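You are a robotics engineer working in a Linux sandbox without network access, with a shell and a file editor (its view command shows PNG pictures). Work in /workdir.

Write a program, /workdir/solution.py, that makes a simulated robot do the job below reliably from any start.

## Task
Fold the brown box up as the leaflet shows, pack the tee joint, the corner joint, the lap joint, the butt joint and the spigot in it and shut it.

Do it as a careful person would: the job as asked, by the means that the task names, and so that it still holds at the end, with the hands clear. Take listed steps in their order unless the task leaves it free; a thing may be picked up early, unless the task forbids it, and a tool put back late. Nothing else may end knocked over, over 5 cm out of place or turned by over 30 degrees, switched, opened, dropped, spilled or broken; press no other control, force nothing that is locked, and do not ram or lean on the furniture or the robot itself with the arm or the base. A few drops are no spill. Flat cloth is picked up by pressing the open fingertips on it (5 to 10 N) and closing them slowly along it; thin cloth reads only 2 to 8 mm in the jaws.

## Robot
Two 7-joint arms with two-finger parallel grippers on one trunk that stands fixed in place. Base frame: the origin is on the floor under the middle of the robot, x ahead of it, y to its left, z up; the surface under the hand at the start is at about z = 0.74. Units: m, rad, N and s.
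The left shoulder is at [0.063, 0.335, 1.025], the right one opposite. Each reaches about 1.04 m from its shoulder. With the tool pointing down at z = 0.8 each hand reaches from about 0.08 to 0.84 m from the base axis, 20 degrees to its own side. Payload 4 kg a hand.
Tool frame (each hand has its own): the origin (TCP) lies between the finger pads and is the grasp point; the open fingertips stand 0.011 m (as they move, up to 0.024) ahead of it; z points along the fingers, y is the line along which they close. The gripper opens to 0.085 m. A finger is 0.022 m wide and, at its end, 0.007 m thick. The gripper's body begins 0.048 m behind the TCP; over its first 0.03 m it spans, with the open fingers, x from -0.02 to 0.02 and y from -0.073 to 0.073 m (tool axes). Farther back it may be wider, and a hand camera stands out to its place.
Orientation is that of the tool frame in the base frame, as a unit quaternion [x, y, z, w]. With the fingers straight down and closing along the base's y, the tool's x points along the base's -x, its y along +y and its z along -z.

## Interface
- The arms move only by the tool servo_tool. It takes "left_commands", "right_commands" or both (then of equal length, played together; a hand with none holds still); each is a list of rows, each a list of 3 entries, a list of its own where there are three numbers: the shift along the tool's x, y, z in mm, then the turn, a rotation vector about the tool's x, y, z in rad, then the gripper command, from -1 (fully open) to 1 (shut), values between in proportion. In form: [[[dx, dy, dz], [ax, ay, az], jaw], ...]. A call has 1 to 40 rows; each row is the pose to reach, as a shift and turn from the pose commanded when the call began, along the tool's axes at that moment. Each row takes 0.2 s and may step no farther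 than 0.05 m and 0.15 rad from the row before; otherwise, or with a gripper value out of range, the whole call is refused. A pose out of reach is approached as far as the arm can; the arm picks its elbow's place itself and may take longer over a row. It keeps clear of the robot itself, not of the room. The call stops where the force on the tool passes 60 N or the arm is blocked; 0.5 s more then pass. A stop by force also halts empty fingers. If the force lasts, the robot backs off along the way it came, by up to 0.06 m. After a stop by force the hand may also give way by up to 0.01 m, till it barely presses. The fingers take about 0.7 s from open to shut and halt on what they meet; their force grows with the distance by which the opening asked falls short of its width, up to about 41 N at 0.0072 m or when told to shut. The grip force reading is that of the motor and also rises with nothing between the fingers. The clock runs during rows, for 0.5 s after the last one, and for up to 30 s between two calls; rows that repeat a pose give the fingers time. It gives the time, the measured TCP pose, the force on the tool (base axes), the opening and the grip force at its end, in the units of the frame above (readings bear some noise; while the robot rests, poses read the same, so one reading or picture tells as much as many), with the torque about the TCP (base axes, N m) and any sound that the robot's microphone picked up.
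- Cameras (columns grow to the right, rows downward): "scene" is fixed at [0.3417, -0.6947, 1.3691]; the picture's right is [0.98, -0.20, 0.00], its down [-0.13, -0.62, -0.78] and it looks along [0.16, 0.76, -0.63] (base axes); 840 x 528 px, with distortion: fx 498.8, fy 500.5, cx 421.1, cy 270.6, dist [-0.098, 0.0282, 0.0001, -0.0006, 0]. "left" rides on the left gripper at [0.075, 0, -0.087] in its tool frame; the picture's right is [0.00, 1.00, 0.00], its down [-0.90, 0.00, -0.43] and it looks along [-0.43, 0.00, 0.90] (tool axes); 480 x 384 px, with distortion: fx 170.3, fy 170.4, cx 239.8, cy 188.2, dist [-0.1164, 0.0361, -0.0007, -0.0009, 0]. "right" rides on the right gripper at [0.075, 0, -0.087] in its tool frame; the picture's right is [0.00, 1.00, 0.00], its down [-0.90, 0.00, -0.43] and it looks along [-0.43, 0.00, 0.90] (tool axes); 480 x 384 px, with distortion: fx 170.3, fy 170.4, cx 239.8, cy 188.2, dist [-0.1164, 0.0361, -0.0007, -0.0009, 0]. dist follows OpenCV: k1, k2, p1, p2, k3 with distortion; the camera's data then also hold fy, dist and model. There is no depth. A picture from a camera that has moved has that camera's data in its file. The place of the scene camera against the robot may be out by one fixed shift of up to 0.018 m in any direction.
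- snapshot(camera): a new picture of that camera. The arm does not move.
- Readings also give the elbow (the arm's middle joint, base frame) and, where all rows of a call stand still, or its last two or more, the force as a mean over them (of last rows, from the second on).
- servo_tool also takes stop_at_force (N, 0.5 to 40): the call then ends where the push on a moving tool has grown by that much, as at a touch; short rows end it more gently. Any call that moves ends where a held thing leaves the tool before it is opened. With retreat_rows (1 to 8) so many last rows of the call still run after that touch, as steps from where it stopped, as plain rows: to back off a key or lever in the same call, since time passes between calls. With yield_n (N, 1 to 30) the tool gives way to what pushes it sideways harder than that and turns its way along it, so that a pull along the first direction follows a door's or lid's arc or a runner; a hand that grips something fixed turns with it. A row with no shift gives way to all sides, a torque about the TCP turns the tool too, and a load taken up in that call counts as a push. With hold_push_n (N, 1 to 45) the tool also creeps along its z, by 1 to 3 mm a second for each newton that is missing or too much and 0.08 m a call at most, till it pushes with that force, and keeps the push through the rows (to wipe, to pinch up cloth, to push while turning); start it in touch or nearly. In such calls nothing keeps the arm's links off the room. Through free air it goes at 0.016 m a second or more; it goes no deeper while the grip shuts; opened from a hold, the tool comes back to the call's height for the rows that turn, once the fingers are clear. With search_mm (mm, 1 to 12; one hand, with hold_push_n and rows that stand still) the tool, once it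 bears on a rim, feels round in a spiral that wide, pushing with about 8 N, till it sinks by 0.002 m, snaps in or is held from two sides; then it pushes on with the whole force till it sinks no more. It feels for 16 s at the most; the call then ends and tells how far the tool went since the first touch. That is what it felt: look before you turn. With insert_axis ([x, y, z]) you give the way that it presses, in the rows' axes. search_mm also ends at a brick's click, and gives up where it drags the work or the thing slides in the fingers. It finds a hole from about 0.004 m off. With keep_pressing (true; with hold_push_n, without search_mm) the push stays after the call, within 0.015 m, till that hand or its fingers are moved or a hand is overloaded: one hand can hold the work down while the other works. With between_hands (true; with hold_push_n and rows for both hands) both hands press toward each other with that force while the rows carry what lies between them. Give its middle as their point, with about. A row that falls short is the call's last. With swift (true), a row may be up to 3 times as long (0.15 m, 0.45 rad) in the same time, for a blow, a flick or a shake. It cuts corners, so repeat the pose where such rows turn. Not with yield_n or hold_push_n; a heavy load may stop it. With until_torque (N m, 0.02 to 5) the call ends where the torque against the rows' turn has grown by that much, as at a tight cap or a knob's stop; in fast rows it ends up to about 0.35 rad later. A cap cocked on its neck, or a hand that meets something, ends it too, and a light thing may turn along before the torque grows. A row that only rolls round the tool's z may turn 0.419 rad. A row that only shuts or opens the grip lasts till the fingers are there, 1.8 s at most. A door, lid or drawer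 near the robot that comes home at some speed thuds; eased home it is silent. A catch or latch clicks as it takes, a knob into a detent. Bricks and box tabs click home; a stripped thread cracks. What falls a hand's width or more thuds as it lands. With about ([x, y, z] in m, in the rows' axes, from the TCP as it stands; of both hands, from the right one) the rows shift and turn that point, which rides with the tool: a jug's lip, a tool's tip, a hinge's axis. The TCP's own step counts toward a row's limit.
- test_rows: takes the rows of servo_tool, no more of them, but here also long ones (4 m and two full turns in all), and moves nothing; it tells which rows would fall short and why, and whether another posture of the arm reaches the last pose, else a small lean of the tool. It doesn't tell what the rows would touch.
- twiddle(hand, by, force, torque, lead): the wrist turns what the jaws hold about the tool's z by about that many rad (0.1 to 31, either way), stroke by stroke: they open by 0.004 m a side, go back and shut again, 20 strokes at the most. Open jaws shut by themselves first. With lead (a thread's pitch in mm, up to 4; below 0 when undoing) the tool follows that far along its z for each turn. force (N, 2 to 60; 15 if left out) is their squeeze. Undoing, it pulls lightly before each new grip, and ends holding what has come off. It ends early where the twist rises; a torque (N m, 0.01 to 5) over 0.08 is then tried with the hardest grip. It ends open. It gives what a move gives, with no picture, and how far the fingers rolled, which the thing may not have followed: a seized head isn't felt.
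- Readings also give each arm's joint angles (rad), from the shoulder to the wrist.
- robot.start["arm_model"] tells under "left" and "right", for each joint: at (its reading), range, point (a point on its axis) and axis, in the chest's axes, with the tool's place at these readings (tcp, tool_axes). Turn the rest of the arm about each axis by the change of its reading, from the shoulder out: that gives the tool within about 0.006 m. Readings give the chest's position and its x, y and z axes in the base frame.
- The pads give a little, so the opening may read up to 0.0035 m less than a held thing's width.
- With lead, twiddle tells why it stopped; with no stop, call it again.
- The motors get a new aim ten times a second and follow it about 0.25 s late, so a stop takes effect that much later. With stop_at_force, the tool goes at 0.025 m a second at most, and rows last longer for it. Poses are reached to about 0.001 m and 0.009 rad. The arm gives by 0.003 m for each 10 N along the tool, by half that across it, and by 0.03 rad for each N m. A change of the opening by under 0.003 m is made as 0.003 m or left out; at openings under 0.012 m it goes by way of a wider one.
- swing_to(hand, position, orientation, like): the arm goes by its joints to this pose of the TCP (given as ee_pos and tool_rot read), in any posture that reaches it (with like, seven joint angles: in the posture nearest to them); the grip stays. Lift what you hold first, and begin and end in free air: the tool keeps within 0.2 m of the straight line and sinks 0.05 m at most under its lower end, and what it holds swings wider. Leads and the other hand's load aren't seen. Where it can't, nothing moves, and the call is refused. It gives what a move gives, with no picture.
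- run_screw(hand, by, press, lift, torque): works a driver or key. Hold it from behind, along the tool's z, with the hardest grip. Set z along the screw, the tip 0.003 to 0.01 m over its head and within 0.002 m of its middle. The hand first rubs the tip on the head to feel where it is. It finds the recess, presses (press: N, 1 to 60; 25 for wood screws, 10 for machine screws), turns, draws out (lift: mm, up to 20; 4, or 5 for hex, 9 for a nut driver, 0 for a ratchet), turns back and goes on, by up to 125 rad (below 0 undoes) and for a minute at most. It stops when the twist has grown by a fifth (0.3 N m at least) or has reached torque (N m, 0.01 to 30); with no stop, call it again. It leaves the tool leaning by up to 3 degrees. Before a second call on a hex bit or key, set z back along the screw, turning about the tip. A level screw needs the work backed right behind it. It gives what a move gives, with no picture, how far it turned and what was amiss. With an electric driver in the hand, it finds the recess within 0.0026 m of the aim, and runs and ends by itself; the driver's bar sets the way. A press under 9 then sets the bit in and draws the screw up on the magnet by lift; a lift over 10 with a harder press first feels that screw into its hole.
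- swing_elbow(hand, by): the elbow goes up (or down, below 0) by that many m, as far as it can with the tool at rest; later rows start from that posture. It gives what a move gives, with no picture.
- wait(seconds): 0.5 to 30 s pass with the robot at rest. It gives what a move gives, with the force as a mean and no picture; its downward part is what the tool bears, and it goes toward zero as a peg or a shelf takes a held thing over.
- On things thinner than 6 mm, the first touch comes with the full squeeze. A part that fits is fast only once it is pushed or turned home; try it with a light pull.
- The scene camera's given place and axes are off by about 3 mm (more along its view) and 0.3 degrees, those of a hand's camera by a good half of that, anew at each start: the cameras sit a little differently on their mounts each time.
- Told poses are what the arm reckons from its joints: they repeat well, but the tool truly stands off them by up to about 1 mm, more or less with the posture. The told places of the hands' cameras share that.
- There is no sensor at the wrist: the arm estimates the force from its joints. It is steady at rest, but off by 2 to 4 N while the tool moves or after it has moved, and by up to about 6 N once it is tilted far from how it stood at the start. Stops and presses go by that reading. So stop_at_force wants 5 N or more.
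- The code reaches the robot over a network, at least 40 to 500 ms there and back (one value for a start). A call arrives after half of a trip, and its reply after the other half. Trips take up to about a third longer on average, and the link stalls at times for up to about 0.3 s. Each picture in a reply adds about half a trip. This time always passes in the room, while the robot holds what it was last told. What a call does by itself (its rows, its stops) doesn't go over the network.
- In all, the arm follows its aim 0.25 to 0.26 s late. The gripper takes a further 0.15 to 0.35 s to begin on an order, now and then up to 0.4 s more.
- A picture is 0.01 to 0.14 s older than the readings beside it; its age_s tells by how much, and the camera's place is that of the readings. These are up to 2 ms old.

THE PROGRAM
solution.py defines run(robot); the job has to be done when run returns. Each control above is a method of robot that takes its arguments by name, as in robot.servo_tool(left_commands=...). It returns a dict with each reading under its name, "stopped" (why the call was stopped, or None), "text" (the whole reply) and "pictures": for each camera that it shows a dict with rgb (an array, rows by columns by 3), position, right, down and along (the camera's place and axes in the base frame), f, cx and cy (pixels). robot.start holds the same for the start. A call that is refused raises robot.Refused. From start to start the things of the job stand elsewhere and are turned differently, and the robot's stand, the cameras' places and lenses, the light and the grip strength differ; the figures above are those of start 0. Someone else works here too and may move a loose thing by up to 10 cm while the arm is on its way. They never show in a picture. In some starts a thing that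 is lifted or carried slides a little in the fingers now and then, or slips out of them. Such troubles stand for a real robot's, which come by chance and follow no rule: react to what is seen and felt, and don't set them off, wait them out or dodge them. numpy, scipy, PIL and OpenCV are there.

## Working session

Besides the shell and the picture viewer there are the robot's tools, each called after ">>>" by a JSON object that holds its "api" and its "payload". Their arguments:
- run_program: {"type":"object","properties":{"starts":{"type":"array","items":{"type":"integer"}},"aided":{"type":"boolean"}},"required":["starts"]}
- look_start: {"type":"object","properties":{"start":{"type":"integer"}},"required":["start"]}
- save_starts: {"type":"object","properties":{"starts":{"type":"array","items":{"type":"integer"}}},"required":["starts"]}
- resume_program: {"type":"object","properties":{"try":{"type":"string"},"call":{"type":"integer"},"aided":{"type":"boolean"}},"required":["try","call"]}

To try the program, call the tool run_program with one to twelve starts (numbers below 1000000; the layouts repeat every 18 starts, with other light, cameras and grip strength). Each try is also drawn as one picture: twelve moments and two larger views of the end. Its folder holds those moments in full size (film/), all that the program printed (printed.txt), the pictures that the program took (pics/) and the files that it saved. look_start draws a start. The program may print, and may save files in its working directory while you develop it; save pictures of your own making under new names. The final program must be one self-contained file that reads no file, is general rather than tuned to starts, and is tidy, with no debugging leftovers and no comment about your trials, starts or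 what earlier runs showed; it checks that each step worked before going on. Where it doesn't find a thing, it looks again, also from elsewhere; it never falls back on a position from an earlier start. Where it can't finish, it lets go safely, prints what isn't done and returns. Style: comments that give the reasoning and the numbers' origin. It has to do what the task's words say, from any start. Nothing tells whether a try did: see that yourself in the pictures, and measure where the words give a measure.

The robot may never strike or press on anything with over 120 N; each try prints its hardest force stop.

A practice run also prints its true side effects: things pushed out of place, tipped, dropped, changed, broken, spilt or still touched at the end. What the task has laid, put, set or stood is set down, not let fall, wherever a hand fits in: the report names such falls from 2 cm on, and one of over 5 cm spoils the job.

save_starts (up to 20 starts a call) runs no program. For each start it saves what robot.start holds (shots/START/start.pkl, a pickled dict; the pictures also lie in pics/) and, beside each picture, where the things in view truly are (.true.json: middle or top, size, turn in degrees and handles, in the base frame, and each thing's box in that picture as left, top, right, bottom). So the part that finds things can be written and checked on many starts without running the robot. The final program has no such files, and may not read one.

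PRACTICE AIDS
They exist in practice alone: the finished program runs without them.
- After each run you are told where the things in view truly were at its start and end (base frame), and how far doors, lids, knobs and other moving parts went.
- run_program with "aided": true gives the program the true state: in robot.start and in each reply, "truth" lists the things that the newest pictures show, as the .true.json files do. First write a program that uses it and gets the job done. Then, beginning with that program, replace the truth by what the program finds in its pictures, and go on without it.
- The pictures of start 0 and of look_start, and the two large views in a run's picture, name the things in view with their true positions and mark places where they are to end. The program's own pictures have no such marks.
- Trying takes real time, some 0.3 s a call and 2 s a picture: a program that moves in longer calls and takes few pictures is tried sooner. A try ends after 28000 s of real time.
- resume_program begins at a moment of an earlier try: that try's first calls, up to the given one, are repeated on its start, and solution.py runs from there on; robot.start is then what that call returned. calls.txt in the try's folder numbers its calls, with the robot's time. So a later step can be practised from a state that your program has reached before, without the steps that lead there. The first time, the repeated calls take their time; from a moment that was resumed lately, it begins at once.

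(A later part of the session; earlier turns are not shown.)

```bash
cd /workdir; cat src/d_folding.py
```

```text
# --------------------------------------------------------------------------------------
# Turning and sliding the box
# --------------------------------------------------------------------------------------

def work_places(bench):
    """Where the box stands for folding the tray, for creasing the lid's flaps, and for the rest.

    The hands work best 450 mm from the robot, and at the lid they are nearer their limit, so
    the box then comes closer and toward the right arm. What a finger presses on must be over
    the table, and the lid's end (292 mm) and the finger behind it must clear the leaflet.
    """
    tray = min(max(450, bench.edge + 132), bench.leaflet - 305)
    flaps = min(max(390, bench.edge + 25), bench.leaflet - 335)
    rest = max(390, bench.edge + 50)
    return [Frame(x, y, bench.arms.table, 0) for x, y in ((tray, 0), (flaps, -60), (rest, -60))]


def between(start, end, stride):
    """Frames from start to end, `stride` mm or a quarter as many degrees apart."""
    shift, angle = end.origin - start.origin, end.heading - start.heading
    count = int(max(np.linalg.norm(shift), 4 * abs(angle)) / stride) + 1
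    return [Frame(*(start.origin + shift * k / count), start.heading + angle * k / count) for k in range(count + 1)]


def turning_plan(bench):
    """The moves that bring the flat blank to the tray's place.

    The blank is too flat to grip, so two shut hands clamp it by opposite edges, across or
    along it. Both lines pass through its middle, 60 mm up the box's y. The line between the
    hands can slant only so far before one runs out of reach, so a long turn takes up to
    three moves. A move is the line's angle to the box's x, half its length, and the middle's frames.
    """
    middle, moves = Frame(*bench.box.world((0, 60, 0)), wrap(bench.box.heading)), []
    while len(moves) < 4 and (middle.heading or not moves):
        options = []
        for angle, span, limit in ((0, HALF_X + WALL, 60), (90, HALF_Y + WALL + INNER + 60, 38)):
            slant = wrap(middle.heading - angle, 180)
            short, line = slant - middle.heading, Frame(*middle.origin, slant)
            awkward = sum(not in_reach(hand, line.world((s * (span + 20), 0, 0))) for hand, s in SIDE.items())
            heading = float(np.clip(short, -limit, limit)) - short
            options.append((abs(slant) > limit + 12, awkward, abs(heading), heading, -short, span))
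        *_, heading, angle, span = min(options)
        x = min(max(450, bench.edge + 180), bench.leaflet - 270)      # the blank sweeps 245 mm round
        end = Frame(x, 0, bench.arms.table, heading) if heading else work_places(bench)[0].shifted(0, 60)
        moves.append((angle, span, between(middle, end, 12)))
        middle = end
    return moves


def clamp_and_turn(bench):
    arms = bench.arms
    angle, span, frames = turning_plan(bench)[0]
    lines = [frame.shifted(0, 0, -angle) for frame in frames]

    def at(line, hand, out, z=0.3):
        return line.pose(hand, (SIDE[hand] * (span + out), 0, z), -90, touch=(-SIDE[hand] * 11, 0))

    arms.travel({hand: at(lines[0], hand, 9, 30) for hand in SIDE})
    # 4 mm too far make 6 N: enough to drag the blank, too little to buckle it.
    arms.go({hand: [at(lines[0], hand, 9), at(lines[0], hand, -4)] for hand in SIDE}, step=6)
    arms.go({hand: [at(line, hand, -4) for line in lines] for hand in SIDE})
    arms.go({hand: [at(lines[-1], hand, 0), at(lines[-1], hand, 7, 2)] for hand in SIDE})


def stands_at(box, place, within=10):
    return np.linalg.norm(box.origin - place.origin) < within and abs(wrap(box.heading - place.heading)) < 3


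def slide(bench, place):
    """Pinch the locked front wall and slide the box by it."""
    def pinch(box, z, gap):
        return with_gap(box.pose('left', (0, -68.4, z), gap=10), gap)

    arms, box = bench.arms, bench.box
    arms.travel({'left': pinch(box, 80, 30), 'right': place.pose('right', (200, 0, 190), gap=85)}, 200)
    arms.go({'left': [pinch(box, 20, 30)]}, step=20)
    arms.go({'left': [pinch(box, 20, 0)] * 5})
    check_pinch(arms, 'left', 6, 14)
    arms.go({'left': [pinch(frame, 20, 0) for frame in between(box, place, 10)]})
    bench.box = place
    arms.go({'left': [pinch(place, 20, 30)] * 5})


def check_pinch(arms, hand, least, most):
    if not least < arms.width(hand) < most:
        raise Hitch(f'the {hand} hand reads {arms.width(hand):.0f} mm, not {least} to {most}')


# --------------------------------------------------------------------------------------
# Folding
# --------------------------------------------------------------------------------------

def holding(box, hand, at, lean=18):
    """A shut hand that touches the flat card at `at`, leaning out of the other's way."""
    return box.pose(hand, (*at, CARD), 90, (SIDE[hand] * lean, 0), 0, (SIDE[hand] * 11, 0))


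def holding_base(box):
    """The knuckles bulge 63 mm out along the closing line. Turned this way, they let the front wall by."""
    return box.pose('left', (-32, 20, CARD), 0, (-15, 10), 0, (-7, 11))


def hold_down(arms, hand, pose, depth):
    arms.travel({hand: moved(pose, z=8)}, 80)
    arms.go({hand: [pose, arms.pressing(hand, pose, depth)]}, step=6)


class Crease:
    """Folds a flat panel over its hinge with the pad of the outer finger of a half-open hand."""

    GAP = 40

    def __init__(self, bench, hand, name, hinge, depth):
        self.bench, self.arms, self.hand, self.name = bench, bench.arms, hand, name
        self.hinge, self.across, self.depth = np.array(hinge), np.array(PANELS[name][2]), depth
        self.radius = depth - 8.5       # where the fingertip bears on the panel

    def at(self, x, z):
        """The fingertip x from the hinge and z over the table, leaning a little outward."""
        return self.bench.box.pose(self.hand, (*(self.hinge + self.across * x), z), 0 if self.across[0] else 90,
                                   self.across * 8, self.GAP, self.across * self.GAP / 2)

    def arc(self, angle, extra=0):
        r, half = self.radius + extra, CARD / 2
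        return self.at(r * cosd(angle) + half * sind(angle), half + r * sind(angle) - half * cosd(angle))

    def lift(self, hold, lean=18, squeeze=15, press=18):
        """Get the fingertip under the panel's edge while the other hand holds the card down.

        No finger fits under flat card. But pressed against the edge (`squeeze` mm give
        about 20 N), the pad takes it up by friction; the edge then stays up by a finger's thickness.
        """
        arms, hand, other, depth = self.arms, self.hand, OTHER[self.hand], self.depth
        held, rise = holding(self.bench.box, other, hold, lean), 0.56 * depth
        brace = self.bench.box.axes[:2, :2] @ self.across * 4       # against the squeeze
        arms.travel({other: moved(held, z=8), hand: self.at(depth + 8, 8)})
        edge = [self.at(depth + 7, 3), self.at(depth + 6, -1.5), self.at(depth - squeeze, -1.5)]
        arms.go({other: [held, moved(arms.pressing(other, held, press), *brace)], hand: edge}, step=6)
        if np.linalg.norm(arms.miss(hand)[:2]) > 4:     # else an earlier try has left the panel raised
            arms.go({hand: [self.at(math.sqrt(depth ** 2 - z ** 2) - squeeze, z) for z in np.arange(0.5, rise + 1, 2.4)]})
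            if np.linalg.norm(arms.miss(hand)[:2]) < 4:
                raise Hitch(f'the finger has slipped off the {self.name}')
            arms.go({hand: [self.at(depth - 8, rise - 4), self.at(depth + 2, rise - 8), self.at(depth + 3, 1.5)]})

    def bend(self, top):
        under = [self.at(self.depth - 4, 1.5), self.at(self.radius, 1.5)]
        self.arms.go({self.hand: under + [self.arc(a) for a in (*range(7, 50, 7), *range(60, top, 13), top)]})

    def release(self, top, dwell):
        """Let the crease set, then follow the panel back so that it does not snap."""
        self.arms.wait(dwell)
        clear = 0.4 * top
        self.arms.go({self.hand: [self.arc(a, 1) for a in np.arange(top - 20, clear + 10, -20)]
                      + [self.arc(clear, 3), self.arc(clear, 32)]})


def fold_side(bench, hand):
    s = SIDE[hand]
    crease = Crease(bench, hand, hand + ' side', (s * HALF_X, 0), WALL)
    crease.lift((-s * 50, 0))
    crease.bend(162)
    crease.release(162, 12)


def fold_ears(bench, hand):
    """Sweep each ear of a standing side round to the inside, nearly flat against the side.

    The back ear goes first. It tips the side out a little, which lifts the front ear over the slot in the base.
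    """
    arms, box, s = bench.arms, bench.box, SIDE[hand]
    hold_down(arms, OTHER[hand], holding(box, OTHER[hand], (-s * 40, 0)), 13)
    for end in (1, -1):
        def at(x, y, z=9):
            return box.pose(hand, (s * x, end * y, z))

        arms.travel({hand: at(148, 110)}, 80)
        arms.go({hand: [at(*point) for point in ((120, 111), (100, 112), (82, 111), (68, 104), (57, 90), (52, 72),
                                                 (54, 54), (62, 40), (73, 32), (84, 29), (84, 29))]}, step=20)
        arms.go({hand: [at(70, 32), at(55, 38, 30), at(50, 40, 70)]})


def square_sides(bench):
    """Bending the ears has pushed the sides out a little: push them back just past upright."""
    def at(hand, x):
        return bench.box.pose(hand, (SIDE[hand] * x, 0, 25), touch=(-SIDE[hand] * 11, 0))

    bench.arms.travel({hand: at(hand, 125) for hand in SIDE}, 80)
    bench.arms.go({hand: [at(hand, x) for x in (110, 101, 101, 112)] for hand in SIDE}, step=8)


def start_front(bench):
    """Crease the inner wall, pinch it, and raise the front wall by it, so that both stay half up."""
    arms, box, top = bench.arms, bench.box, HALF_Y + WALL

    def closing(z, gap):        # the outer finger stays on the upright inner wall
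        return box.pose('right', (22, -top - CARD / 2, z), gap=gap, touch=(0, -gap / 2))

    def pinch(front, slope, gap=0, out=28):
        at = (22, -HALF_Y - WALL * cosd(front) - out * cosd(slope), CARD / 2 + WALL * sind(front) + out * sind(slope))
        return with_gap(box.pose('right', at, 90, (0, slope - 90), gap or CARD), gap)

    crease = Crease(bench, 'right', 'inner', (22, -top), INNER - 0.6)
    crease.lift((-15, -top - 1), lean=28, squeeze=14, press=19)
    hold_down(arms, 'left', holding_base(box), 17)
    crease.bend(125)
    arms.go({'right': [crease.arc(90)]})
    arms.go({'right': [closing(38, 34), closing(34, 26), closing(32, 18), closing(30, 10), closing(30, 6)]
             + [pinch(0, 90)] * 3})
    check_pinch(arms, 'right', 1.5, 8)
    arms.go({'right': [pinch(85 * k / 14, 90 + 2 * k) for k in range(1, 15)]})
    arms.go({'right': [pinch(60, 118), pinch(42, 115)] + [pinch(42, 115, 40)] * 3 + [pinch(42, 115, 40, 70)]})


def front_finger(box, y, z):
    """The shut right hand at the front wall, over the right tab."""
    return box.pose('right', (52, y, z), 90, (6, 0))


def astride(box, gap, y=-73.5, z=20):
    """The left hand across the front wall, over the left tab; y is that of the outer finger's pad."""
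    return box.pose('left', (-56, y, z), gap=gap, touch=(0, -gap / 2))


def roll_front(bench):
    """Stand the front wall up, roll the inner wall over the ears, and pinch the two together."""
    arms, box = bench.arms, bench.box

    def finger(*points, step=10):
        arms.go({'right': [front_finger(box, *point) for point in points]}, step)

    hold_down(arms, 'left', holding_base(box), 17)
    arms.travel({'right': front_finger(box, -165, 5)}, 130)
    finger((-128, 5), (-112, 22), (-95, 34), (-84, 40))
    # Once its crease has relaxed, a finger on the level inner wall keeps the front wall up
    # without pushing the box along, and the left hand is free.
    arms.wait(8)
    finger((-84, 50), (-80, 59), (-70, 63), (-58, 61), (-44, 55))
    if arms.miss('right')[2] > 6:
        raise Hitch('the inner wall has not rolled over')
    arms.go({'left': [arms.above('left', holding_base(box), 100), astride(box, 85, -89, 80), astride(box, 85, -89),
                      astride(box, 85, -80), astride(box, 85)]}, step=25)
    if np.linalg.norm(arms.miss('left')) > 5:
        raise Hitch('the left hand has not got astride the walls')
    # The inner wall must slope steeply before it is pinched, or its edge would jam on the pad.
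    finger((-37, 48), (-35, 40), (-37, 35), (-40, 29), (-42, 25), step=6)
    arms.go({'left': [astride(box, gap) for gap in (70, 55, 44, 36, 36)]}, step=8)
    finger((-33, 30), (-33, 56))
    arms.go({'left': [astride(box, 30, z=17), astride(box, 24, z=14)] + [with_gap(astride(box, 15, z=12), 0)] * 5}, step=8)
    check_pinch(arms, 'left', 6, 26)


def bear_on_rim(bench, force):
    """Press the inner wall down. All the force must go into it and none into the front wall, so the
    fingertip lies against its face, and the finger's shoulder, 5 mm farther up, bears on its top."""
    arms, box = bench.arms, bench.box
    if not 40 < arms.pose('right')[2] - front_finger(box, 0, 0)[2] < 51.3:      # slipped off, or above the top
        way = ((-50, 56), (-50, 52), (-64, 52), (-69, 32))
        arms.go({'right': [arms.pose('right'), *(front_finger(box, *point) for point in way)]}, step=5)
    more = np.clip((force - np.linalg.norm(arms.force('right'))) / arms.STIFFNESS, -14, 10)
    push = box.axes @ [0, -0.2 * more, -more]       # the loaded arm gives toward the lid, off the wall
    arms.go({'right': [moved(arms.aim['right'], *push)] * 2}, step=3)


def click_front(bench):
    """Click the inner wall's tabs into the base. With the stiff, narrow rim to be folded too, that
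    takes about 50 N, close to the 60 N at which the robot stops."""
    arms, pinch, wanted = bench.arms, with_gap(astride(bench.box, 10, z=12), 0), bench.arms.clicks + 2
    for _ in range(8):
        # The pinch holds the tabs over their slots, but its friction takes much of the push.
        # So the left hand bears down too, and then eases its grip.
        with contextlib.suppress(Hitch):        # a stop by force costs only the round
            arms.go({'left': [pinch] * 5})
            if arms.width('left') > 11:         # the tabs may be wedged on the base, beside the slots
                bear_on_rim(bench, 25)
            bear_on_rim(bench, 53)
            arms.go({'left': ([arms.pressing('left', pinch, 16)] * 3 + [pinch]) * 2}, step=8)
            bear_on_rim(bench, 53)
            arms.go({'left': [with_gap(pinch, 13)] * 5})
        if arms.clicks >= wanted:
            break
        arms.wait(3)        # the rim's crease relaxes
    arms.go({'right': [arms.pose('right'), moved(arms.pose('right'), z=50)]}, step=15)
    arms.go({'left': [with_gap(pinch, 30)] * 4})


def crease_flap(bench):
    """The tuck flap gets only half its fold now: a hand has to bear on it to shut the lid."""
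    crease = Crease(bench, 'right', 'flap', (25, HALF_Y + WALL + LID), FLAP)
    crease.lift((-30, 195), lean=22, squeeze=16, press=20)
    crease.bend(115)
    crease.release(115, 0)


def crease_wing(bench, hand):
    """The wings must stand a few degrees past upright to go down inside the sides."""
    s = SIDE[hand]
    crease = Crease(bench, hand, hand + ' wing', (s * LID_X, 200), WING + 0.5)
    crease.lift((-s * 45, 200), squeeze=14)
    crease.bend(158)
    bench.arms.go({hand: [moved(crease.arc(158), z=-3)]})
    crease.release(158, 8)


def steadying(box, back, gap):
    """The left hand on the front wall, `back` from its grip, leaning far out of the lid's way."""
    at = (-66 - back * sind(42), -68.4, 36 + back * cosd(42))
    return with_gap(box.pose('left', at, 90, (-42, 0), gap or 10), gap)


def steady_box(bench):
    arms, box = bench.arms, bench.box
    arms.travel({'left': steadying(box, 70, 26)}, 200)
    arms.go({'left': [steadying(box, 0, 26)]}, step=25)
    arms.go({'left': [steadying(box, 0, 0)] * 5 + [moved(steadying(box, 0, 0), z=-3)]})
    check_pinch(arms, 'left', 6, 14)


def raise_back(bench):
    """Swing the lid up by its right wing. The back wall rises with it, and then rests half up."""
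    arms, box = bench.arms, bench.box

    def on_wing(angle, trail, gap, depth=-17):
        """The hand stays in the wing's plane. It trails the lid's swing, turning in its light pinch."""
        wing = turn(x=angle) @ turn(y=-5)
        up = wing @ [0, sind(trail), cosd(trail)]
        at = np.array([LID_X, *lid_point(angle, 0, 63)]) + wing @ [0, 0, 25] + depth * up
        lean = up[:2] * math.degrees(math.acos(up[2])) / math.hypot(*up[:2])
        x, y, _ = turn(-lean[1], lean[0]).T @ wing[:, 0]
        return with_gap(box.pose('right', at, -180 - math.degrees(math.atan2(y, x)), lean, max(gap, CARD)), gap)

    start = max(bench.folds.get('back', 0), 0)
    steady_box(bench)
    arms.travel({'right': on_wing(start, 20 + start / 3, 30, 35)}, 130)
    arms.go({'right': [on_wing(start, 20 + start / 3, gap) for gap in (30, 8, 8, 8, 1.5, 1.5, 1.5)]}, step=25)
    check_pinch(arms, 'right', 1.8, 8)
    arms.go({'right': [on_wing(a, 20 + a / 3, 1.5) for a in np.arange(93, start, -3)[::-1]]})
    arms.wait(10)
    arms.go({'right': [on_wing(a, 50, 1.5) for a in range(87, 50, -4)] + [on_wing(51, 50, 30)] * 3
             + [on_wing(51, 50, 30, 35)]}, step=25)
    arms.go({'left': [steadying(box, 0, 20)] * 4 + [steadying(box, 70, 20)]}, step=25)


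def shut_lid(bench):
    """The right hand pushes the lid up and over; the left tucks the flap in and presses the lid home."""
    arms, box, rest = bench.arms, bench.box, bench.folds['flap']

    def behind_lid(back, lean, overlap=30, off=0):      # the finger's side bears on the lid's far edge
        y, z = lid_point(back, 0, LID + 1.5, 1.5) - overlap * np.array([sind(lean), cosd(lean)])
        return box.pose('right', (50, y + off, z), 0, (0, lean), touch=(0, -11))

    def on_lid(back, lid, along, lean):
        return box.pose('right', (50, *lid_point(back, lid, along, 1.5)), 0, lean, touch=(0, -11))

    def behind_box(y, z=42):
        return box.pose('right', (-15, y, z), 0, (5, 25), touch=(0, -11))

    def on_flap(lid, flap, push=0, sink=0, clear=0, gap=62):
        """The near fingertip is on the flap, 23 mm from its hinge, the far one `clear` of the lid."""
        slope = 90 + lid + flap
        y, z = lid_point(90, lid, LID) + turn(z=slope)[:2, :2] @ [23, -CARD / 2]
        tilt = math.degrees(math.asin((23 * sind(flap) + CARD / 2 * (1 - cosd(flap)) + clear) / gap)) - (90 - lid)
        return box.pose('left', (-20, y + push, z - sink), 90, (-8, -tilt), gap, (0, -gap / 2))

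    def pressing_lid(lid, y, z=55, sink=3, gap=62):
        """The near fingertip slides out over the front wall as the far one bears on the lid."""
        far = TOP + (HALF_Y - y - gap) * math.tan(math.radians(90 - lid)) - sink
        return box.pose('left', (-20, y, z), 90, (-8, -math.degrees(math.asin((far - z) / gap))), gap, (0, -gap / 2))

    steady_box(bench)
    start = bench.folds['back'] - 4
    arms.travel({'right': behind_lid(start, 4, 25, 14)}, 240)
    arms.go({'right': [behind_lid(a, np.clip(a - 40, 4, 25)) for a in np.arange(start, 66, 4)]
             + [on_lid(a, 0, 104, (0, 25)) for a in range(70, 91, 5)]
             + [on_lid(91, a, 104 + a / 8, (0.45 * a, 25 - a / 2.5)) for a in range(4, 49, 4)]})
    arms.go({'left': [steadying(box, 0, 16)] * 3 + [steadying(box, 70, 16), box.pose('left', (-150, -50, 160), 90, (-20, -8), 62),
                                                    on_flap(48, rest, 0, -14, 12)]}, step=30)
    arms.go({'left': [on_flap(48 + 4 * k, rest + (62 - rest) * k / 4, 0, min(k, 1), 12 - 2.75 * k) for k in range(5)]}, step=8)
    # Bending the flap pushes the box away, so the right hand now backs it.
    arms.go({'right': [moved(on_lid(91, 48, 80, (20, 20)), z=15), behind_box(95, 100), behind_box(90), behind_box(73)]}, step=25)
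    arms.go({'left': [on_flap(64 + k, 62 + 8 * k, 1.2 * k, 2) for k in range(1, 6) for _ in range(2)],
             'right': [behind_box(73 - 1.2 * k) for k in range(1, 6) for _ in range(2)]})
    arms.go({'left': [on_flap(a, 103, 6, 2) for a in range(70, 79)]})
    arms.go({'left': [pressing_lid(81, -57, 54), pressing_lid(83, -61), pressing_lid(85, -66), pressing_lid(86, -71),
                      pressing_lid(87, -77), pressing_lid(88, -85), pressing_lid(89, -95, sink=5),
                      pressing_lid(90, -100, sink=8)]}, step=5)
    arms.wait(10)       # the hinge of the lid has to set
    arms.go({'right': [behind_box(85), behind_box(100, 200)]}, step=10)
    arms.go({'left': [pressing_lid(90, -100, 65, -10), pressing_lid(90, -100, 150, -95)]}, step=10)
```

```bash
cd /workdir; cat src/e_job.py
```

```text
# --------------------------------------------------------------------------------------
# Handling the samples
# --------------------------------------------------------------------------------------

# In the task's order: the length of the seam, the size across it, and the place in the box.
# The places leave room for the fingers, and for the wings and the flap that come down inside.
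SAMPLES = {
    'tee joint': (40, 40, (46, -25)),
    'corner joint': (40, 32, (-46, -27)),
    'lap joint': (40, 48, (-46, 30)),
    'butt joint': (32, 50, (46, 29)),
    'spigot': (38, 38, (0, 4)),
}
LOW = 24        # carrying height: just over the other samples, which are up to 20 high


def approach(bench, hand, pose):
    """Bring one hand to a pose, over the open lid, with the other out of the way."""
    other = OTHER[hand]
    aside = Frame(450, -SIDE[other] * 300, bench.arms.table, 0).pose(other, (0, 0, 240), gap=85)
    bench.arms.travel({hand: pose, other: aside}, 210 if bench.folds else 110)


def handy(hand, frame, period, easy=60):
    """The frame, turned by whole periods so that it is nearest to `easy` degrees inward of the arm's line.

    The wrist has room from 140 degrees outward to 165 inward; the work in the box wants it far inward.
    """
    easy = bearing(hand, frame.origin) + SIDE[hand] * easy
    return Frame(*frame.origin, easy + wrap(frame.heading - easy, period))


def rake(bench, spot):
    """Draw a sample into reach. Leaning by 30 degrees, the hand gets 155 mm farther or nearer."""
    hand = own_hand(spot)
    ahead = shoulder(hand) + [390, 0] - spot
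    frame = handy(hand, Frame(*spot, bench.arms.table, math.degrees(math.atan2(ahead[1], ahead[0]))), 180)
    toward = np.array([0, np.sign(ahead @ frame.axes[:2, 1])])
    way = next(way for way in range(0, 400, 10) if in_reach(hand, frame.world((*toward * way, 0)))) + 25

    def at(along, z):
        return frame.pose(hand, (*toward * along, z), 0, toward * 30, 20, toward * 11)

    approach(bench, hand, at(-45, 40))
    bench.arms.go({hand: [at(-45, 1), at(way - 20, 1), at(way - 30, 1), at(way - 30, 40)]}, step=10)
    return frame.world((*toward * way, 0))[:2]


def inspect(bench, spot):
    """Measure the sample at a spot with the camera right above it, 75 mm beside the TCP."""
    if not in_reach(hand_for(spot), spot):
        spot = rake(bench, spot)
    hand = hand_for(spot)
    frame = Frame(*spot, bench.arms.table, bearing(hand, spot) + SIDE[hand] * 90)
    approach(bench, hand, frame.pose(hand, (0, -75, 60), 0, gap=85))
    bench.arms.wait(0.5)
    return next(iter(Patch(bench.picture(hand), frame, 60).samples()), None)


class Grip:
    """A sample in one hand. The fingers close along its seam, on two sawn faces, or else across it."""

    def __init__(self, bench, sample, across=False, easy=60):
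        self.bench, self.arms, self.hand = bench, bench.arms, hand_for(sample.frame.origin)
        self.frame = handy(self.hand, sample.frame.shifted(0, 0, 90 * across), 180, easy)
        # Some plates are only 4 thick, so the pads take hold of the spigot's tube, and of the
        # others at the seam, where the upright is. Outlines come out 2 mm too large.
        size = sample.length if across else sample.width
        self.width, self.height = (20, 7) if sample.tube else (size - 2, 1)
        self.offset = 0.8 * self.frame.local(sample.frame.world((0, sample.seam, 0)))[1]

    def pose(self, frame, z, gap=0):
        """The hand's pose with the sample's underside z over `frame`."""
        return with_gap(frame.pose(self.hand, (0, self.offset, z + self.height), 0, gap=self.width), gap)

    def under_lid(self):
        """Where the hand would meet the raised lid: with its knuckles, or with its camera, which rides 80 mm out."""
        box, folds, plan = self.bench.box, self.bench.folds, self.bench.plan
        seen_from_camera = Frame(*(box.origin - self.frame.axes @ [0, 80, 0]), box.heading)
        return plan.footprint(box, folds, 65, above=70) | plan.footprint(seen_from_camera, folds, 45, above=70)

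    def has_room(self, play):
        """Level with the top of the walls, the knuckles stand 23 mm farther out than the pads."""
        half = (self.width + play) / 2 + 23
        knuckles = self.frame.world([(x * half, self.offset + y * 15, 0) for x in (-1, 0, 1) for y in (-1, 1)])
        beyond = (abs(self.bench.box.local(knuckles)[:, :2]) - (HALF_X, HALF_Y)).max(1)
        if (beyond < -4).all():
            return self.frame.axes[:, 1] @ self.bench.box.axes[:, 1] < 0.3      # the camera is not toward the lid
        return (beyond > 4).all() and not self.bench.plan.at(self.under_lid(), self.frame.origin)

    def take(self, play=20):
        arms, hand, frame, wide = self.arms, self.hand, self.frame, self.width + play
        arms.go({hand: [self.pose(frame, 55, wide)] * 2 + [self.pose(frame, LOW, wide)]}, step=25)
        if arms.go({hand: [self.pose(frame, 2, wide)]}, touch=12):
            raise Hitch('a finger has come down on something')
        arms.go({hand: [self.pose(frame, 0, wide), self.pose(frame, 0)]})
        check_pinch(arms, hand, round(self.width - 7), round(self.width + 7))

    def way_to(self, goal):
        """A way over free table, so that the sample can be taken up again if it slips."""
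        bench, plan, start = self.bench, self.bench.plan, self.frame.origin
        reach = plan.distance(shoulder(self.hand))
        toll = 1.0 + 100 * (plan.grown(~plan.free, 30) | (reach < NEAREST) | (reach > REACH))
        toll += 100 * plan.footprint(bench.box, bench.folds, 25) + 10 * plan.footprint(bench.box, bench.folds, 55)
        toll += 100 * self.under_lid()
        for spot in sorted(plan.spots, key=lambda spot: np.linalg.norm(spot - start[:2]))[1:]:
            toll += np.maximum(75 - plan.distance(spot), 0)
        return [self.pose(Frame(*point[:2], plan.z, self.frame.heading), LOW)
                for point in (start, plan.corner(start, goal.origin, toll), goal.origin)]

    def touch_down(self, way, place):
        """Carry the sample along a way and lower it by feel. Returns how far it has slid down in the fingers."""
        arms, hand = self.arms, self.hand
        arms.go({hand: [*way, self.pose(place, LOW)]}, carrying=hand)
        arms.go({hand: [self.pose(place, -2)]}, touch=8, carrying=hand)
        return arms.pose(hand)[2] - self.pose(place, 0)[2]

    def put(self, way, place):
        self.touch_down(way, place)
        loose = with_gap(self.arms.pose(self.hand), self.arms.width(self.hand) + 8)
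        self.arms.go({self.hand: [loose] * 4 + [moved(loose, z=25), moved(loose, z=70)]}, step=25)


def choose_grip(bench, sample, play):
    """The first grip for which the box's walls and lid leave room, if there is one."""
    grips = (Grip(bench, sample, across, easy) for across in (False, True) for easy in (60, -50))
    return next((grip for grip in grips if not bench.folds or grip.has_room(play)), None)


def take_up(bench, sample):
    """Take a sample once a last look has shown it in its place: somebody may move it while the hand is on its way."""
    for _ in range(3):
        grip = choose_grip(bench, sample, 20) or Grip(bench, sample)
        approach(bench, grip.hand, grip.pose(grip.frame, 55, 85))
        seen = next(iter(Patch(bench.picture(grip.hand), grip.frame, 55).samples()), None)
        if seen is None:
            break
        # In this slanting view an upright may hide the seam, so only the outline counts.
        if (np.linalg.norm(seen.frame.origin - sample.frame.origin) < 7
                and (sample.tube or abs(wrap(seen.frame.heading - sample.frame.heading, 90)) < 10)):
            grip.take()
            return grip
        sample = inspect(bench, seen.frame.origin[:2]) or sample
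    raise Hitch('the sample is no longer where it was')


def clear_room(bench):
    """Move the samples that lie where the blank will sweep or the fingers will work."""
    plan, missed = bench.plan, False
    frames = [middle.shifted(0, -60) for *_, middles in turning_plan(bench) for middle in middles[::2]]
    room = plan.grown(sum(np.int32(plan.footprint(box, {})) for box in (*frames, *work_places(bench))), 50)
    for k, spot in enumerate(plan.spots):
        if not plan.at(room, spot) and in_reach(own_hand(spot), spot):
            continue
        sample = inspect(bench, spot)
        if sample is None:
            missed = True
            continue
        plan.spots[k] = sample.frame.origin[:2]
        hand = hand_for(plan.spots[k])
        good = (~plan.grown(room, 20) & ~plan.grown(~plan.free, 50) & (plan.points[..., 1] * SIDE[hand] < 0)
                & (abs(plan.distance(shoulder(hand)) - 470) < 170))
        for other in plan.spots[:k] + plan.spots[k + 1:]:
            good &= plan.distance(other) > 95
        if not good.any():
            raise Unfinished('there is no room to put a sample aside')
        aside = plan.points[good][plan.distance(plan.spots[k])[good].argmin(), :2]
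        grip = take_up(bench, sample)
        place = Frame(*aside, plan.z, grip.frame.heading)
        grip.put(grip.way_to(place), place)
        plan.spots[k] = aside
    if missed:
        raise Hitch('a sample is no longer where it was')


class Packing:
    """Puts the samples into the open box and keeps track of what is in it."""

    HALF = 105      # of the picture of the box's floor

    def __init__(self, bench):
        self.bench, self.packed, self.lost_over_box = bench, [], None
        self.contents = np.zeros((2 * self.HALF + 1,) * 2, np.uint8)

    def floor(self):
        return Frame(*self.bench.box.world((0, 0, CARD)), self.bench.box.heading)

    def place(self, name, hand):
        """The camera rides toward the robot, clear of the lid; for the spigot the fingers need the lane in the middle."""
        return self.floor().shifted(*SAMPLES[name][2], SIDE[hand] * (90 if name == 'spigot' else 180))

    def newcomer(self, hand):
        """The patch of the box's floor that shows what has not been there before."""
        approach(self.bench, hand, self.floor().pose(hand, (0, 70, 90), -180, gap=85))
        self.bench.arms.wait(0.5)
        return Patch(self.bench.picture(hand), self.floor(), self.HALF, self.contents)

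    def carry_in(self, name, grip):
        """Carry a sample to the box's side, lift it just over the wall and set it in its place.

        It is never higher than it has to be, lest it slip and fall far. Set on the table
        beside the wall, it shows how low it hangs.
        """
        box, place, y = self.bench.box, self.place(name, grip.hand), SAMPLES[name][2][1]
        side = np.sign(box.local(grip.frame.origin)[0])
        gate = Frame(*box.shifted(side * 165, min(y, 0)).origin, place.heading)
        entry = Frame(*self.floor().shifted(side * 46, y).origin, place.heading)
        over = CARD / 2 + WALL + 4 + grip.touch_down(grip.way_to(gate), gate)
        grip.put([grip.pose(gate, over), grip.pose(entry, over - CARD), grip.pose(entry, LOW)], place)

    def set_right(self, name, sample):
        """Take up a sample that has fallen into the box, if the fingers have room, and set it in its place."""
        grip = choose_grip(self.bench, Sample(sample.frame, sample.width, sample.length, sample.seam, name == 'spigot'), 10)
        if grip:
            place = self.place(name, grip.hand)
            approach(self.bench, grip.hand, grip.pose(grip.frame, 55, grip.width + 10))
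            grip.take(10)
            grip.put([grip.pose(grip.frame, LOW), grip.pose(Frame(*grip.frame.origin, place.heading), LOW)], place)

    def pack_one(self, name, sample):
        bench, grip = self.bench, take_up(self.bench, sample)
        went_well = attempt(bench, f'packing the {name}', lambda: self.carry_in(name, grip))
        if not went_well:
            x, y, _ = bench.box.local(bench.arms.pose(grip.hand)[:3])
            self.lost_over_box = name if abs(x) < HALF_X and abs(y) < HALF_Y else None
            bench.look('back', y=60)
        patch = self.newcomer(grip.hand)
        if patch.samples() and not went_well:
            attempt(bench, f'setting the {name} right', lambda: self.set_right(name, patch.samples()[0]))
            patch = self.newcomer(grip.hand)
        if not patch.samples():
            raise Hitch(f'the {name} is not to be seen in the box')
        self.contents |= patch.steel
        self.packed.append(name)

    def pack_rest(self):
        """Tell the loose samples apart by their sizes, and pack them in the task's order."""
        names, plan = [name for name in SAMPLES if name not in self.packed], self.bench.plan
        loose = [sample for sample in (inspect(self.bench, spot) for spot in plan.spots) if sample]
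        plan.spots = [sample.frame.origin[:2] for sample in loose]
        unlike = [[abs(s.width - 2 - SAMPLES[name][0]) + abs(s.length - 1 - SAMPLES[name][1])
                   + 10 * (s.tube != (name == 'spigot')) for s in loose] for name in names]
        found = {names[row]: loose[column] for row, column in zip(*linear_sum_assignment(unlike))}
        for name in names:
            if name in found:
                self.pack_one(name, found[name])
                plan.spots = [spot for spot in plan.spots if (spot != found[name].frame.origin[:2]).any()]
            elif name == self.lost_over_box:        # it is not on the table, so it lies on the others
                self.packed.append(name)
            else:
                raise Hitch(f'the {name} is not to be seen')


# --------------------------------------------------------------------------------------
# The job
# --------------------------------------------------------------------------------------

def attempt(bench, what, act):
    """Tell whether `act` has gone without a hitch. After one, the hands let go."""
    try:
        act()
        return True
    except Hitch as hitch:
        print(f'While {what}: {hitch}')
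        bench.arms.let_go()
        return False


def make_room(bench):
    """What is still left after some rounds is no sample, or hardly in the way."""
    for _ in range(8):
        if attempt(bench, 'making room', lambda: clear_room(bench)):
            return
        bench.survey()


def ensure(bench, what, act, done, hinges=(), y=40, tries=4):
    """Act and look until `done` holds. A hitch may mean that a sample has been put in the way."""
    for _ in range(tries):
        went_well = attempt(bench, what, act)
        bench.look(*hinges, y=y)
        if done():
            return
        if not went_well:
            bench.survey()
            make_room(bench)
    raise Unfinished(f'{what} has not worked')


def place_blank(bench):
    bench.arms.go_home()
    bench.first_survey()
    make_room(bench)
    bench.look(y=60)

    def turn_once():
        clamp_and_turn(bench)
        bench.box = turning_plan(bench)[0][2][-1].shifted(0, -60)

    ensure(bench, 'turning the blank', turn_once, lambda: stands_at(bench.box, work_places(bench)[0]), y=60, tries=7)


def fold_sides(bench):
    for hand in SIDE:
        side = hand + ' side'
        ensure(bench, f'folding the {side}', lambda: fold_side(bench, hand), lambda: bench.folds[side] > 80, [side])


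def fold_all_ears(bench):
    for hand in ('left', 'right'):
        ears = [f'{hand} {end} ear' for end in ('front', 'back')]
        ensure(bench, f'folding the {hand} ears', lambda: fold_ears(bench, hand),
               lambda: min(bench.folds[ear] for ear in ears) > 50, ears, y=0)
        bench.folds.update(dict.fromkeys(ears, 90))
    square_sides(bench)
    bench.folds.update({hand + ' side': 92 for hand in SIDE})
    bench.look()


def fold_front(bench):
    ensure(bench, 'raising the front wall', lambda: start_front(bench), lambda: bench.folds['front'] > 20,
           ['front', 'inner'], y=-60)


def latch(bench):
    """Unless its tabs hold it, the front wall springs back to under 60 degrees."""
    bench.folds['inner'] = 60
    for _ in range(3):
        if attempt(bench, 'rolling the inner wall over', lambda: roll_front(bench)):
            click_front(bench)
            bench.folds.update(rim=90, inner=90)
            bench.look('front', y=0)
            if abs(bench.folds['front'] - 90) > 12:
                break
            bench.folds['front'] = 90
            return
        bench.look('front', 'inner', y=-60)
    raise Unfinished('the front wall is not locked')


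def move_box(bench, place):
    ensure(bench, 'sliding the box', lambda: slide(bench, place), lambda: stands_at(bench.box, place, 15), y=100)


def crease_lid(bench):
    move_box(bench, work_places(bench)[1])
    ensure(bench, 'creasing the tuck flap', lambda: crease_flap(bench), lambda: bench.folds['flap'] > 35, ['flap'], y=170)
    for hand in SIDE:
        wing = hand + ' wing'
        ensure(bench, f'creasing the {wing}', lambda: crease_wing(bench, hand), lambda: bench.folds[wing] > 85, [wing], y=150)


def fold_back(bench):
    place = work_places(bench)[2]
    if not stands_at(bench.box, place, 15):
        move_box(bench, place)
    ensure(bench, 'raising the back wall', lambda: raise_back(bench), lambda: bench.folds['back'] > 30, ['back'], y=60)


def pack_all(bench):
    packing = Packing(bench)
    for _ in range(20):     # each slip costs a round
        bench.survey()
        if attempt(bench, 'packing', packing.pack_rest):
            return bench.look('back', y=60)
    raise Unfinished('packing the ' + ', the '.join(name for name in SAMPLES if name not in packing.packed))


def shut(bench):
    def act():
        shut_lid(bench)
        bench.folds.update({'back': 88, 'flap': 88})

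    ensure(bench, 'shutting the lid', act, lambda: bench.folds['lid'] > 84, ['lid'], y=0, tries=1)


STEPS = (place_blank, fold_sides, fold_all_ears, fold_front, latch, crease_lid, fold_back, pack_all, shut)


def run(robot):
    bench = Bench(robot)
    try:
        for step in STEPS:
            step(bench)
    except (Unfinished, Hitch, robot.Refused) as trouble:
        print(f'Not done: {trouble}')
        bench.arms.let_go()
```

```bash
cd /workdir; cat dev/tail.py; ls runs/081_start161 runs/081_start161/film; ls pics | tail
```

```text
# ------------------------------------------------------------------ development only
import pickle, zlib, base64, json, time, traceback
np.set_printoptions(suppress=True, precision=1, linewidth=200)
_print = print
def print(*a, **k):
    with open('log.txt', 'a') as f: _print(*a, file=f)
    if str(a[0]).startswith(('While', 'Not done', 'The ', '  STOP', '  REACH')): _print(*a)
class Proxy:
    def __init__(s, robot, n=0): s.r, s.n, s.T, s.start, s.Refused, s.t = robot, n, {}, robot.start, robot.Refused, 0
    def __getattr__(s, name):
        def call(**kw):
            out = getattr(s.r, name)(**kw); s.n += 1; s.t = out.get('time_s', s.t)
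            for t in out.get('truth', []) if name == 'snapshot' else ():
                o = s.T.get(t['name'])
                if o and not t['name'].startswith('brown') and 'centre' in t and np.linalg.norm(np.subtract(t['centre'], o['centre'])) > 0.004:
                    print('  moved %d-%d' % (o['n'], s.n), t['name'][:6], np.round(np.array(o['centre'][:2]) * 1000), np.round(np.array(t['centre']) * 1000), t.get('tilt') or '')
            if name == 'snapshot': s.T.update({t['name']: dict(t, n=s.n) for t in out.get('truth', [])})
            if out.get('stopped') and 'stop_at_force' not in kw: print('  STOP', s.n, out['stopped'][:150])
            if out.get('heard'): print('  HEARD', s.n, out['heard'])
            for k in out:
                if 'out of reach' in k: print('  REACH', s.n, k[:30], out[k])
            return out
        return call
NAMES = {'front': 'front wall', 'back': 'back wall', 'rim': 'wall top', 'inner': 'inner wall', 'flap': 'lid flap', 'left wing': 'left lid wing', 'right wing': 'right lid wing'}
LOG = []
def true_state(R, since):
    b = R.T.get('brown box')
    folds = {k: R.T['brown box ' + NAMES.get(k, k)]['now'] for k in PANELS if 'brown box ' + NAMES.get(k, k) in R.T}
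    return b and b['n'] > since and [b['centre'][0] * 1000, b['centre'][1] * 1000, wrap(b['yaw'] + 90), b.get('tilt')], folds
def short(folds): return ' '.join('%s=%.0f' % (''.join(w[0] for w in k.split()) if ' ' in k else k, v) for k, v in folds.items() if abs(v) > 1.5)
_measure = Bench.measure
def measure(self, pictures, hinges):
    R = self.robot; t = time.process_time(); out = _measure(self, pictures, hinges); box, folds = out[:2]
    tb, tf = true_state(R, R.n - 2)
    print('look %d t=%.0f' % (R.n, R.t), box.origin[:2], '%.1f' % box.heading, ' '.join('%s=%.0f' % (k, folds[k]) for k in hinges), 'n', *out[2:],
          *(('| err', box.origin[:2] - tb[:2], '%.1f' % wrap(box.heading - tb[2]), 'tilt' if tb[3] else '', short(tf)) if tb else ()))
    LOG.append(dict(n=R.n, box=[*self.box.origin, self.box.heading], folds=dict(self.folds), hinges=list(hinges), true_box=tb, true_folds=tf,
                    cams={h: [c.table, c.card, list(c.mount)] for h, c in self.cameras.items()}))
    json.dump(LOG, open('looks.json', 'w'), default=float)
    if CHEAT and tb:
        if np.linalg.norm(box.origin[:2] - tb[:2]) > 3 or abs(wrap(box.heading - tb[2])) > 1.3: box = Frame(tb[0], tb[1], box.origin[2], tb[2]); print('  CHEAT')
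        return (box, {**folds, **{k: tf[k] for k in hinges if k in tf}}, 999, *[0] * len(out[3:]))
    return out
Bench.measure = measure
_correct = Arms.correct_aims
def correct(self):
    for h in SIDE:
        d = self.pose(h) - self.aim[h]
        if np.abs(d).max() > 1.5: print('  aim off', h, d)
    _correct(self)
Arms.correct_aims = correct
_survey = Bench.map_table
def survey(self, p):
    _survey(self, p); print('survey %d' % self.robot.n, self.box.origin, '%.1f' % self.box.heading, 'limits', *self.plan.limits(), *[np.round(s) for s in self.plan.spots])
Bench.map_table = survey
_touch = Grip.touch_down
def touch(self, way, place):
    out = _touch(self, way, place); abs(out) > 1 and print('  hang %d %.1f w %.1f' % (self.bench.robot.n, out, self.arms.width(self.hand))); return out
Grip.touch_down = touch
def tell(bench, h, tag='', cam=None):
    a = bench.arms; A = bench.box.axes; R = bench.robot
    if cam: n = R.n; R.snapshot(camera=cam); tb, tf = true_state(R, n)
    print('  ', R.n, tag, h[0], 'miss', a.miss(h) @ A, 'F', a.force(h) @ A, 'w %.1f' % a.width(h), *((tb, short(tf)) if cam else ()))
_go = Arms.go
BENCH = []
def go(self, ways, *a, **k):
    try: return _go(self, ways, *a, **k)
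    finally:
        st = traceback.extract_stack(); f = st[-2]
        if TRACE and f.name in TRACE:
            R = self.robot; n = R.n; A = BENCH[0].box.axes
            for c in CAMS: R.snapshot(camera=c)
            tb, tf = true_state(R, n); tf = {k: v for k, v in tf.items() if R.T['brown box ' + NAMES.get(k, k)]['n'] > n and not (' ' in k and 'wing' not in k and 86 < v < 94)}
            print(' %d %s:%d' % (n, f.name, f.lineno - [x for x in range(f.lineno, 0, -1) if ('def ' + f.name + '(') in SRC[x - 1]][0]),
                  *['%s m%s F%s w%.1f' % (h[0], np.round(self.miss(h) @ A).astype(int), np.round(self.force(h) @ A).astype(int), self.width(h)) for h in SIDE], tb and np.round(tb[:3]).astype(int), 'tilt' if tb and tb[3] else '', short(tf))
Arms.go = go
def save(bench, name):
    p = bench.plan; a = bench.arms
    state = dict(n=bench.robot.n, aim=a.aim, table=a.table, clicks=a.clicks, limits=(bench.edge, bench.leaflet), box=[*bench.box.origin, bench.box.heading], folds=bench.folds,
                 cams={h: c.__dict__ for h, c in bench.cameras.items()}, plan={k: v for k, v in p.__dict__.items() if k != 'points'})
    open('state_%s.z' % name, 'wb').write(zlib.compress(pickle.dumps(state)))
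def restore(bench, s):
    a = bench.arms; a.aim, a.table, a.clicks = s['aim'], s['table'], s['clicks']; bench.box, bench.folds = Frame(*s['box']), s['folds']
    for h, c in s['cams'].items(): bench.cameras[h].__dict__.update(c)
    p = bench.plan = Plan.__new__(Plan); p.__dict__.update(s['plan'])
    p.points = np.stack([*np.meshgrid(p.XS, p.YS, indexing='ij'), np.full((len(p.XS), len(p.YS)), p.z + 6)], -1)
    bench.edge, bench.leaflet = s.get('limits') or (p.edge, p.leaflet)
    bench.robot.n = s['n']
    if 'left_ee_pos' not in a.reply: a.wait(0.5)
def run(robot):
    if TRACE: globals()['ensure'].__defaults__ = ((), 40, 1); globals()['make_room'] = lambda b: None
    t0 = time.time(); bench = Bench(Proxy(robot)); names = [s.__name__ for s in STEPS]; BENCH.append(bench)
    if STATE: restore(bench, pickle.loads(zlib.decompress(base64.b64decode(STATE))))
    try:
        for name in (TODO or names[names.index(FIRST) if FIRST else 0:names.index(LAST) + 1 if LAST else None]):
            if bench.box: save(bench, name)
            print('==', name, bench.robot.n, 'real %.0f' % (time.time() - t0)); globals()[name](bench)
        save(bench, 'end')
    except (Unfinished, Hitch, robot.Refused) as trouble:
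        print('Not done:', trouble, traceback.format_exc()[-600:] if isinstance(trouble, robot.Refused) else ''); bench.arms.let_go()
    except Exception: print('Not done: BUG', traceback.format_exc()[-900:])
    print('real %.0f' % (time.time() - t0))
runs/081_start161:
calls.txt
film
film.png
log.txt
looks.json
pics
printed.txt
solution.py
state_crease_lid.z
state_end.z
state_fold_all_ears.z
state_fold_back.z
state_fold_front.z
state_fold_sides.z
state_latch.z
state_pack_all.z
state_shut.z

runs/081_start161/film:
00_0s.png
01_25s.png
02_49s.png
03_94s.png
04_132s.png
05_168s.png
06_209s.png
07_260s.png
08_326s.png
09_462s.png
10_571s.png
11_695s.png
m.png
```

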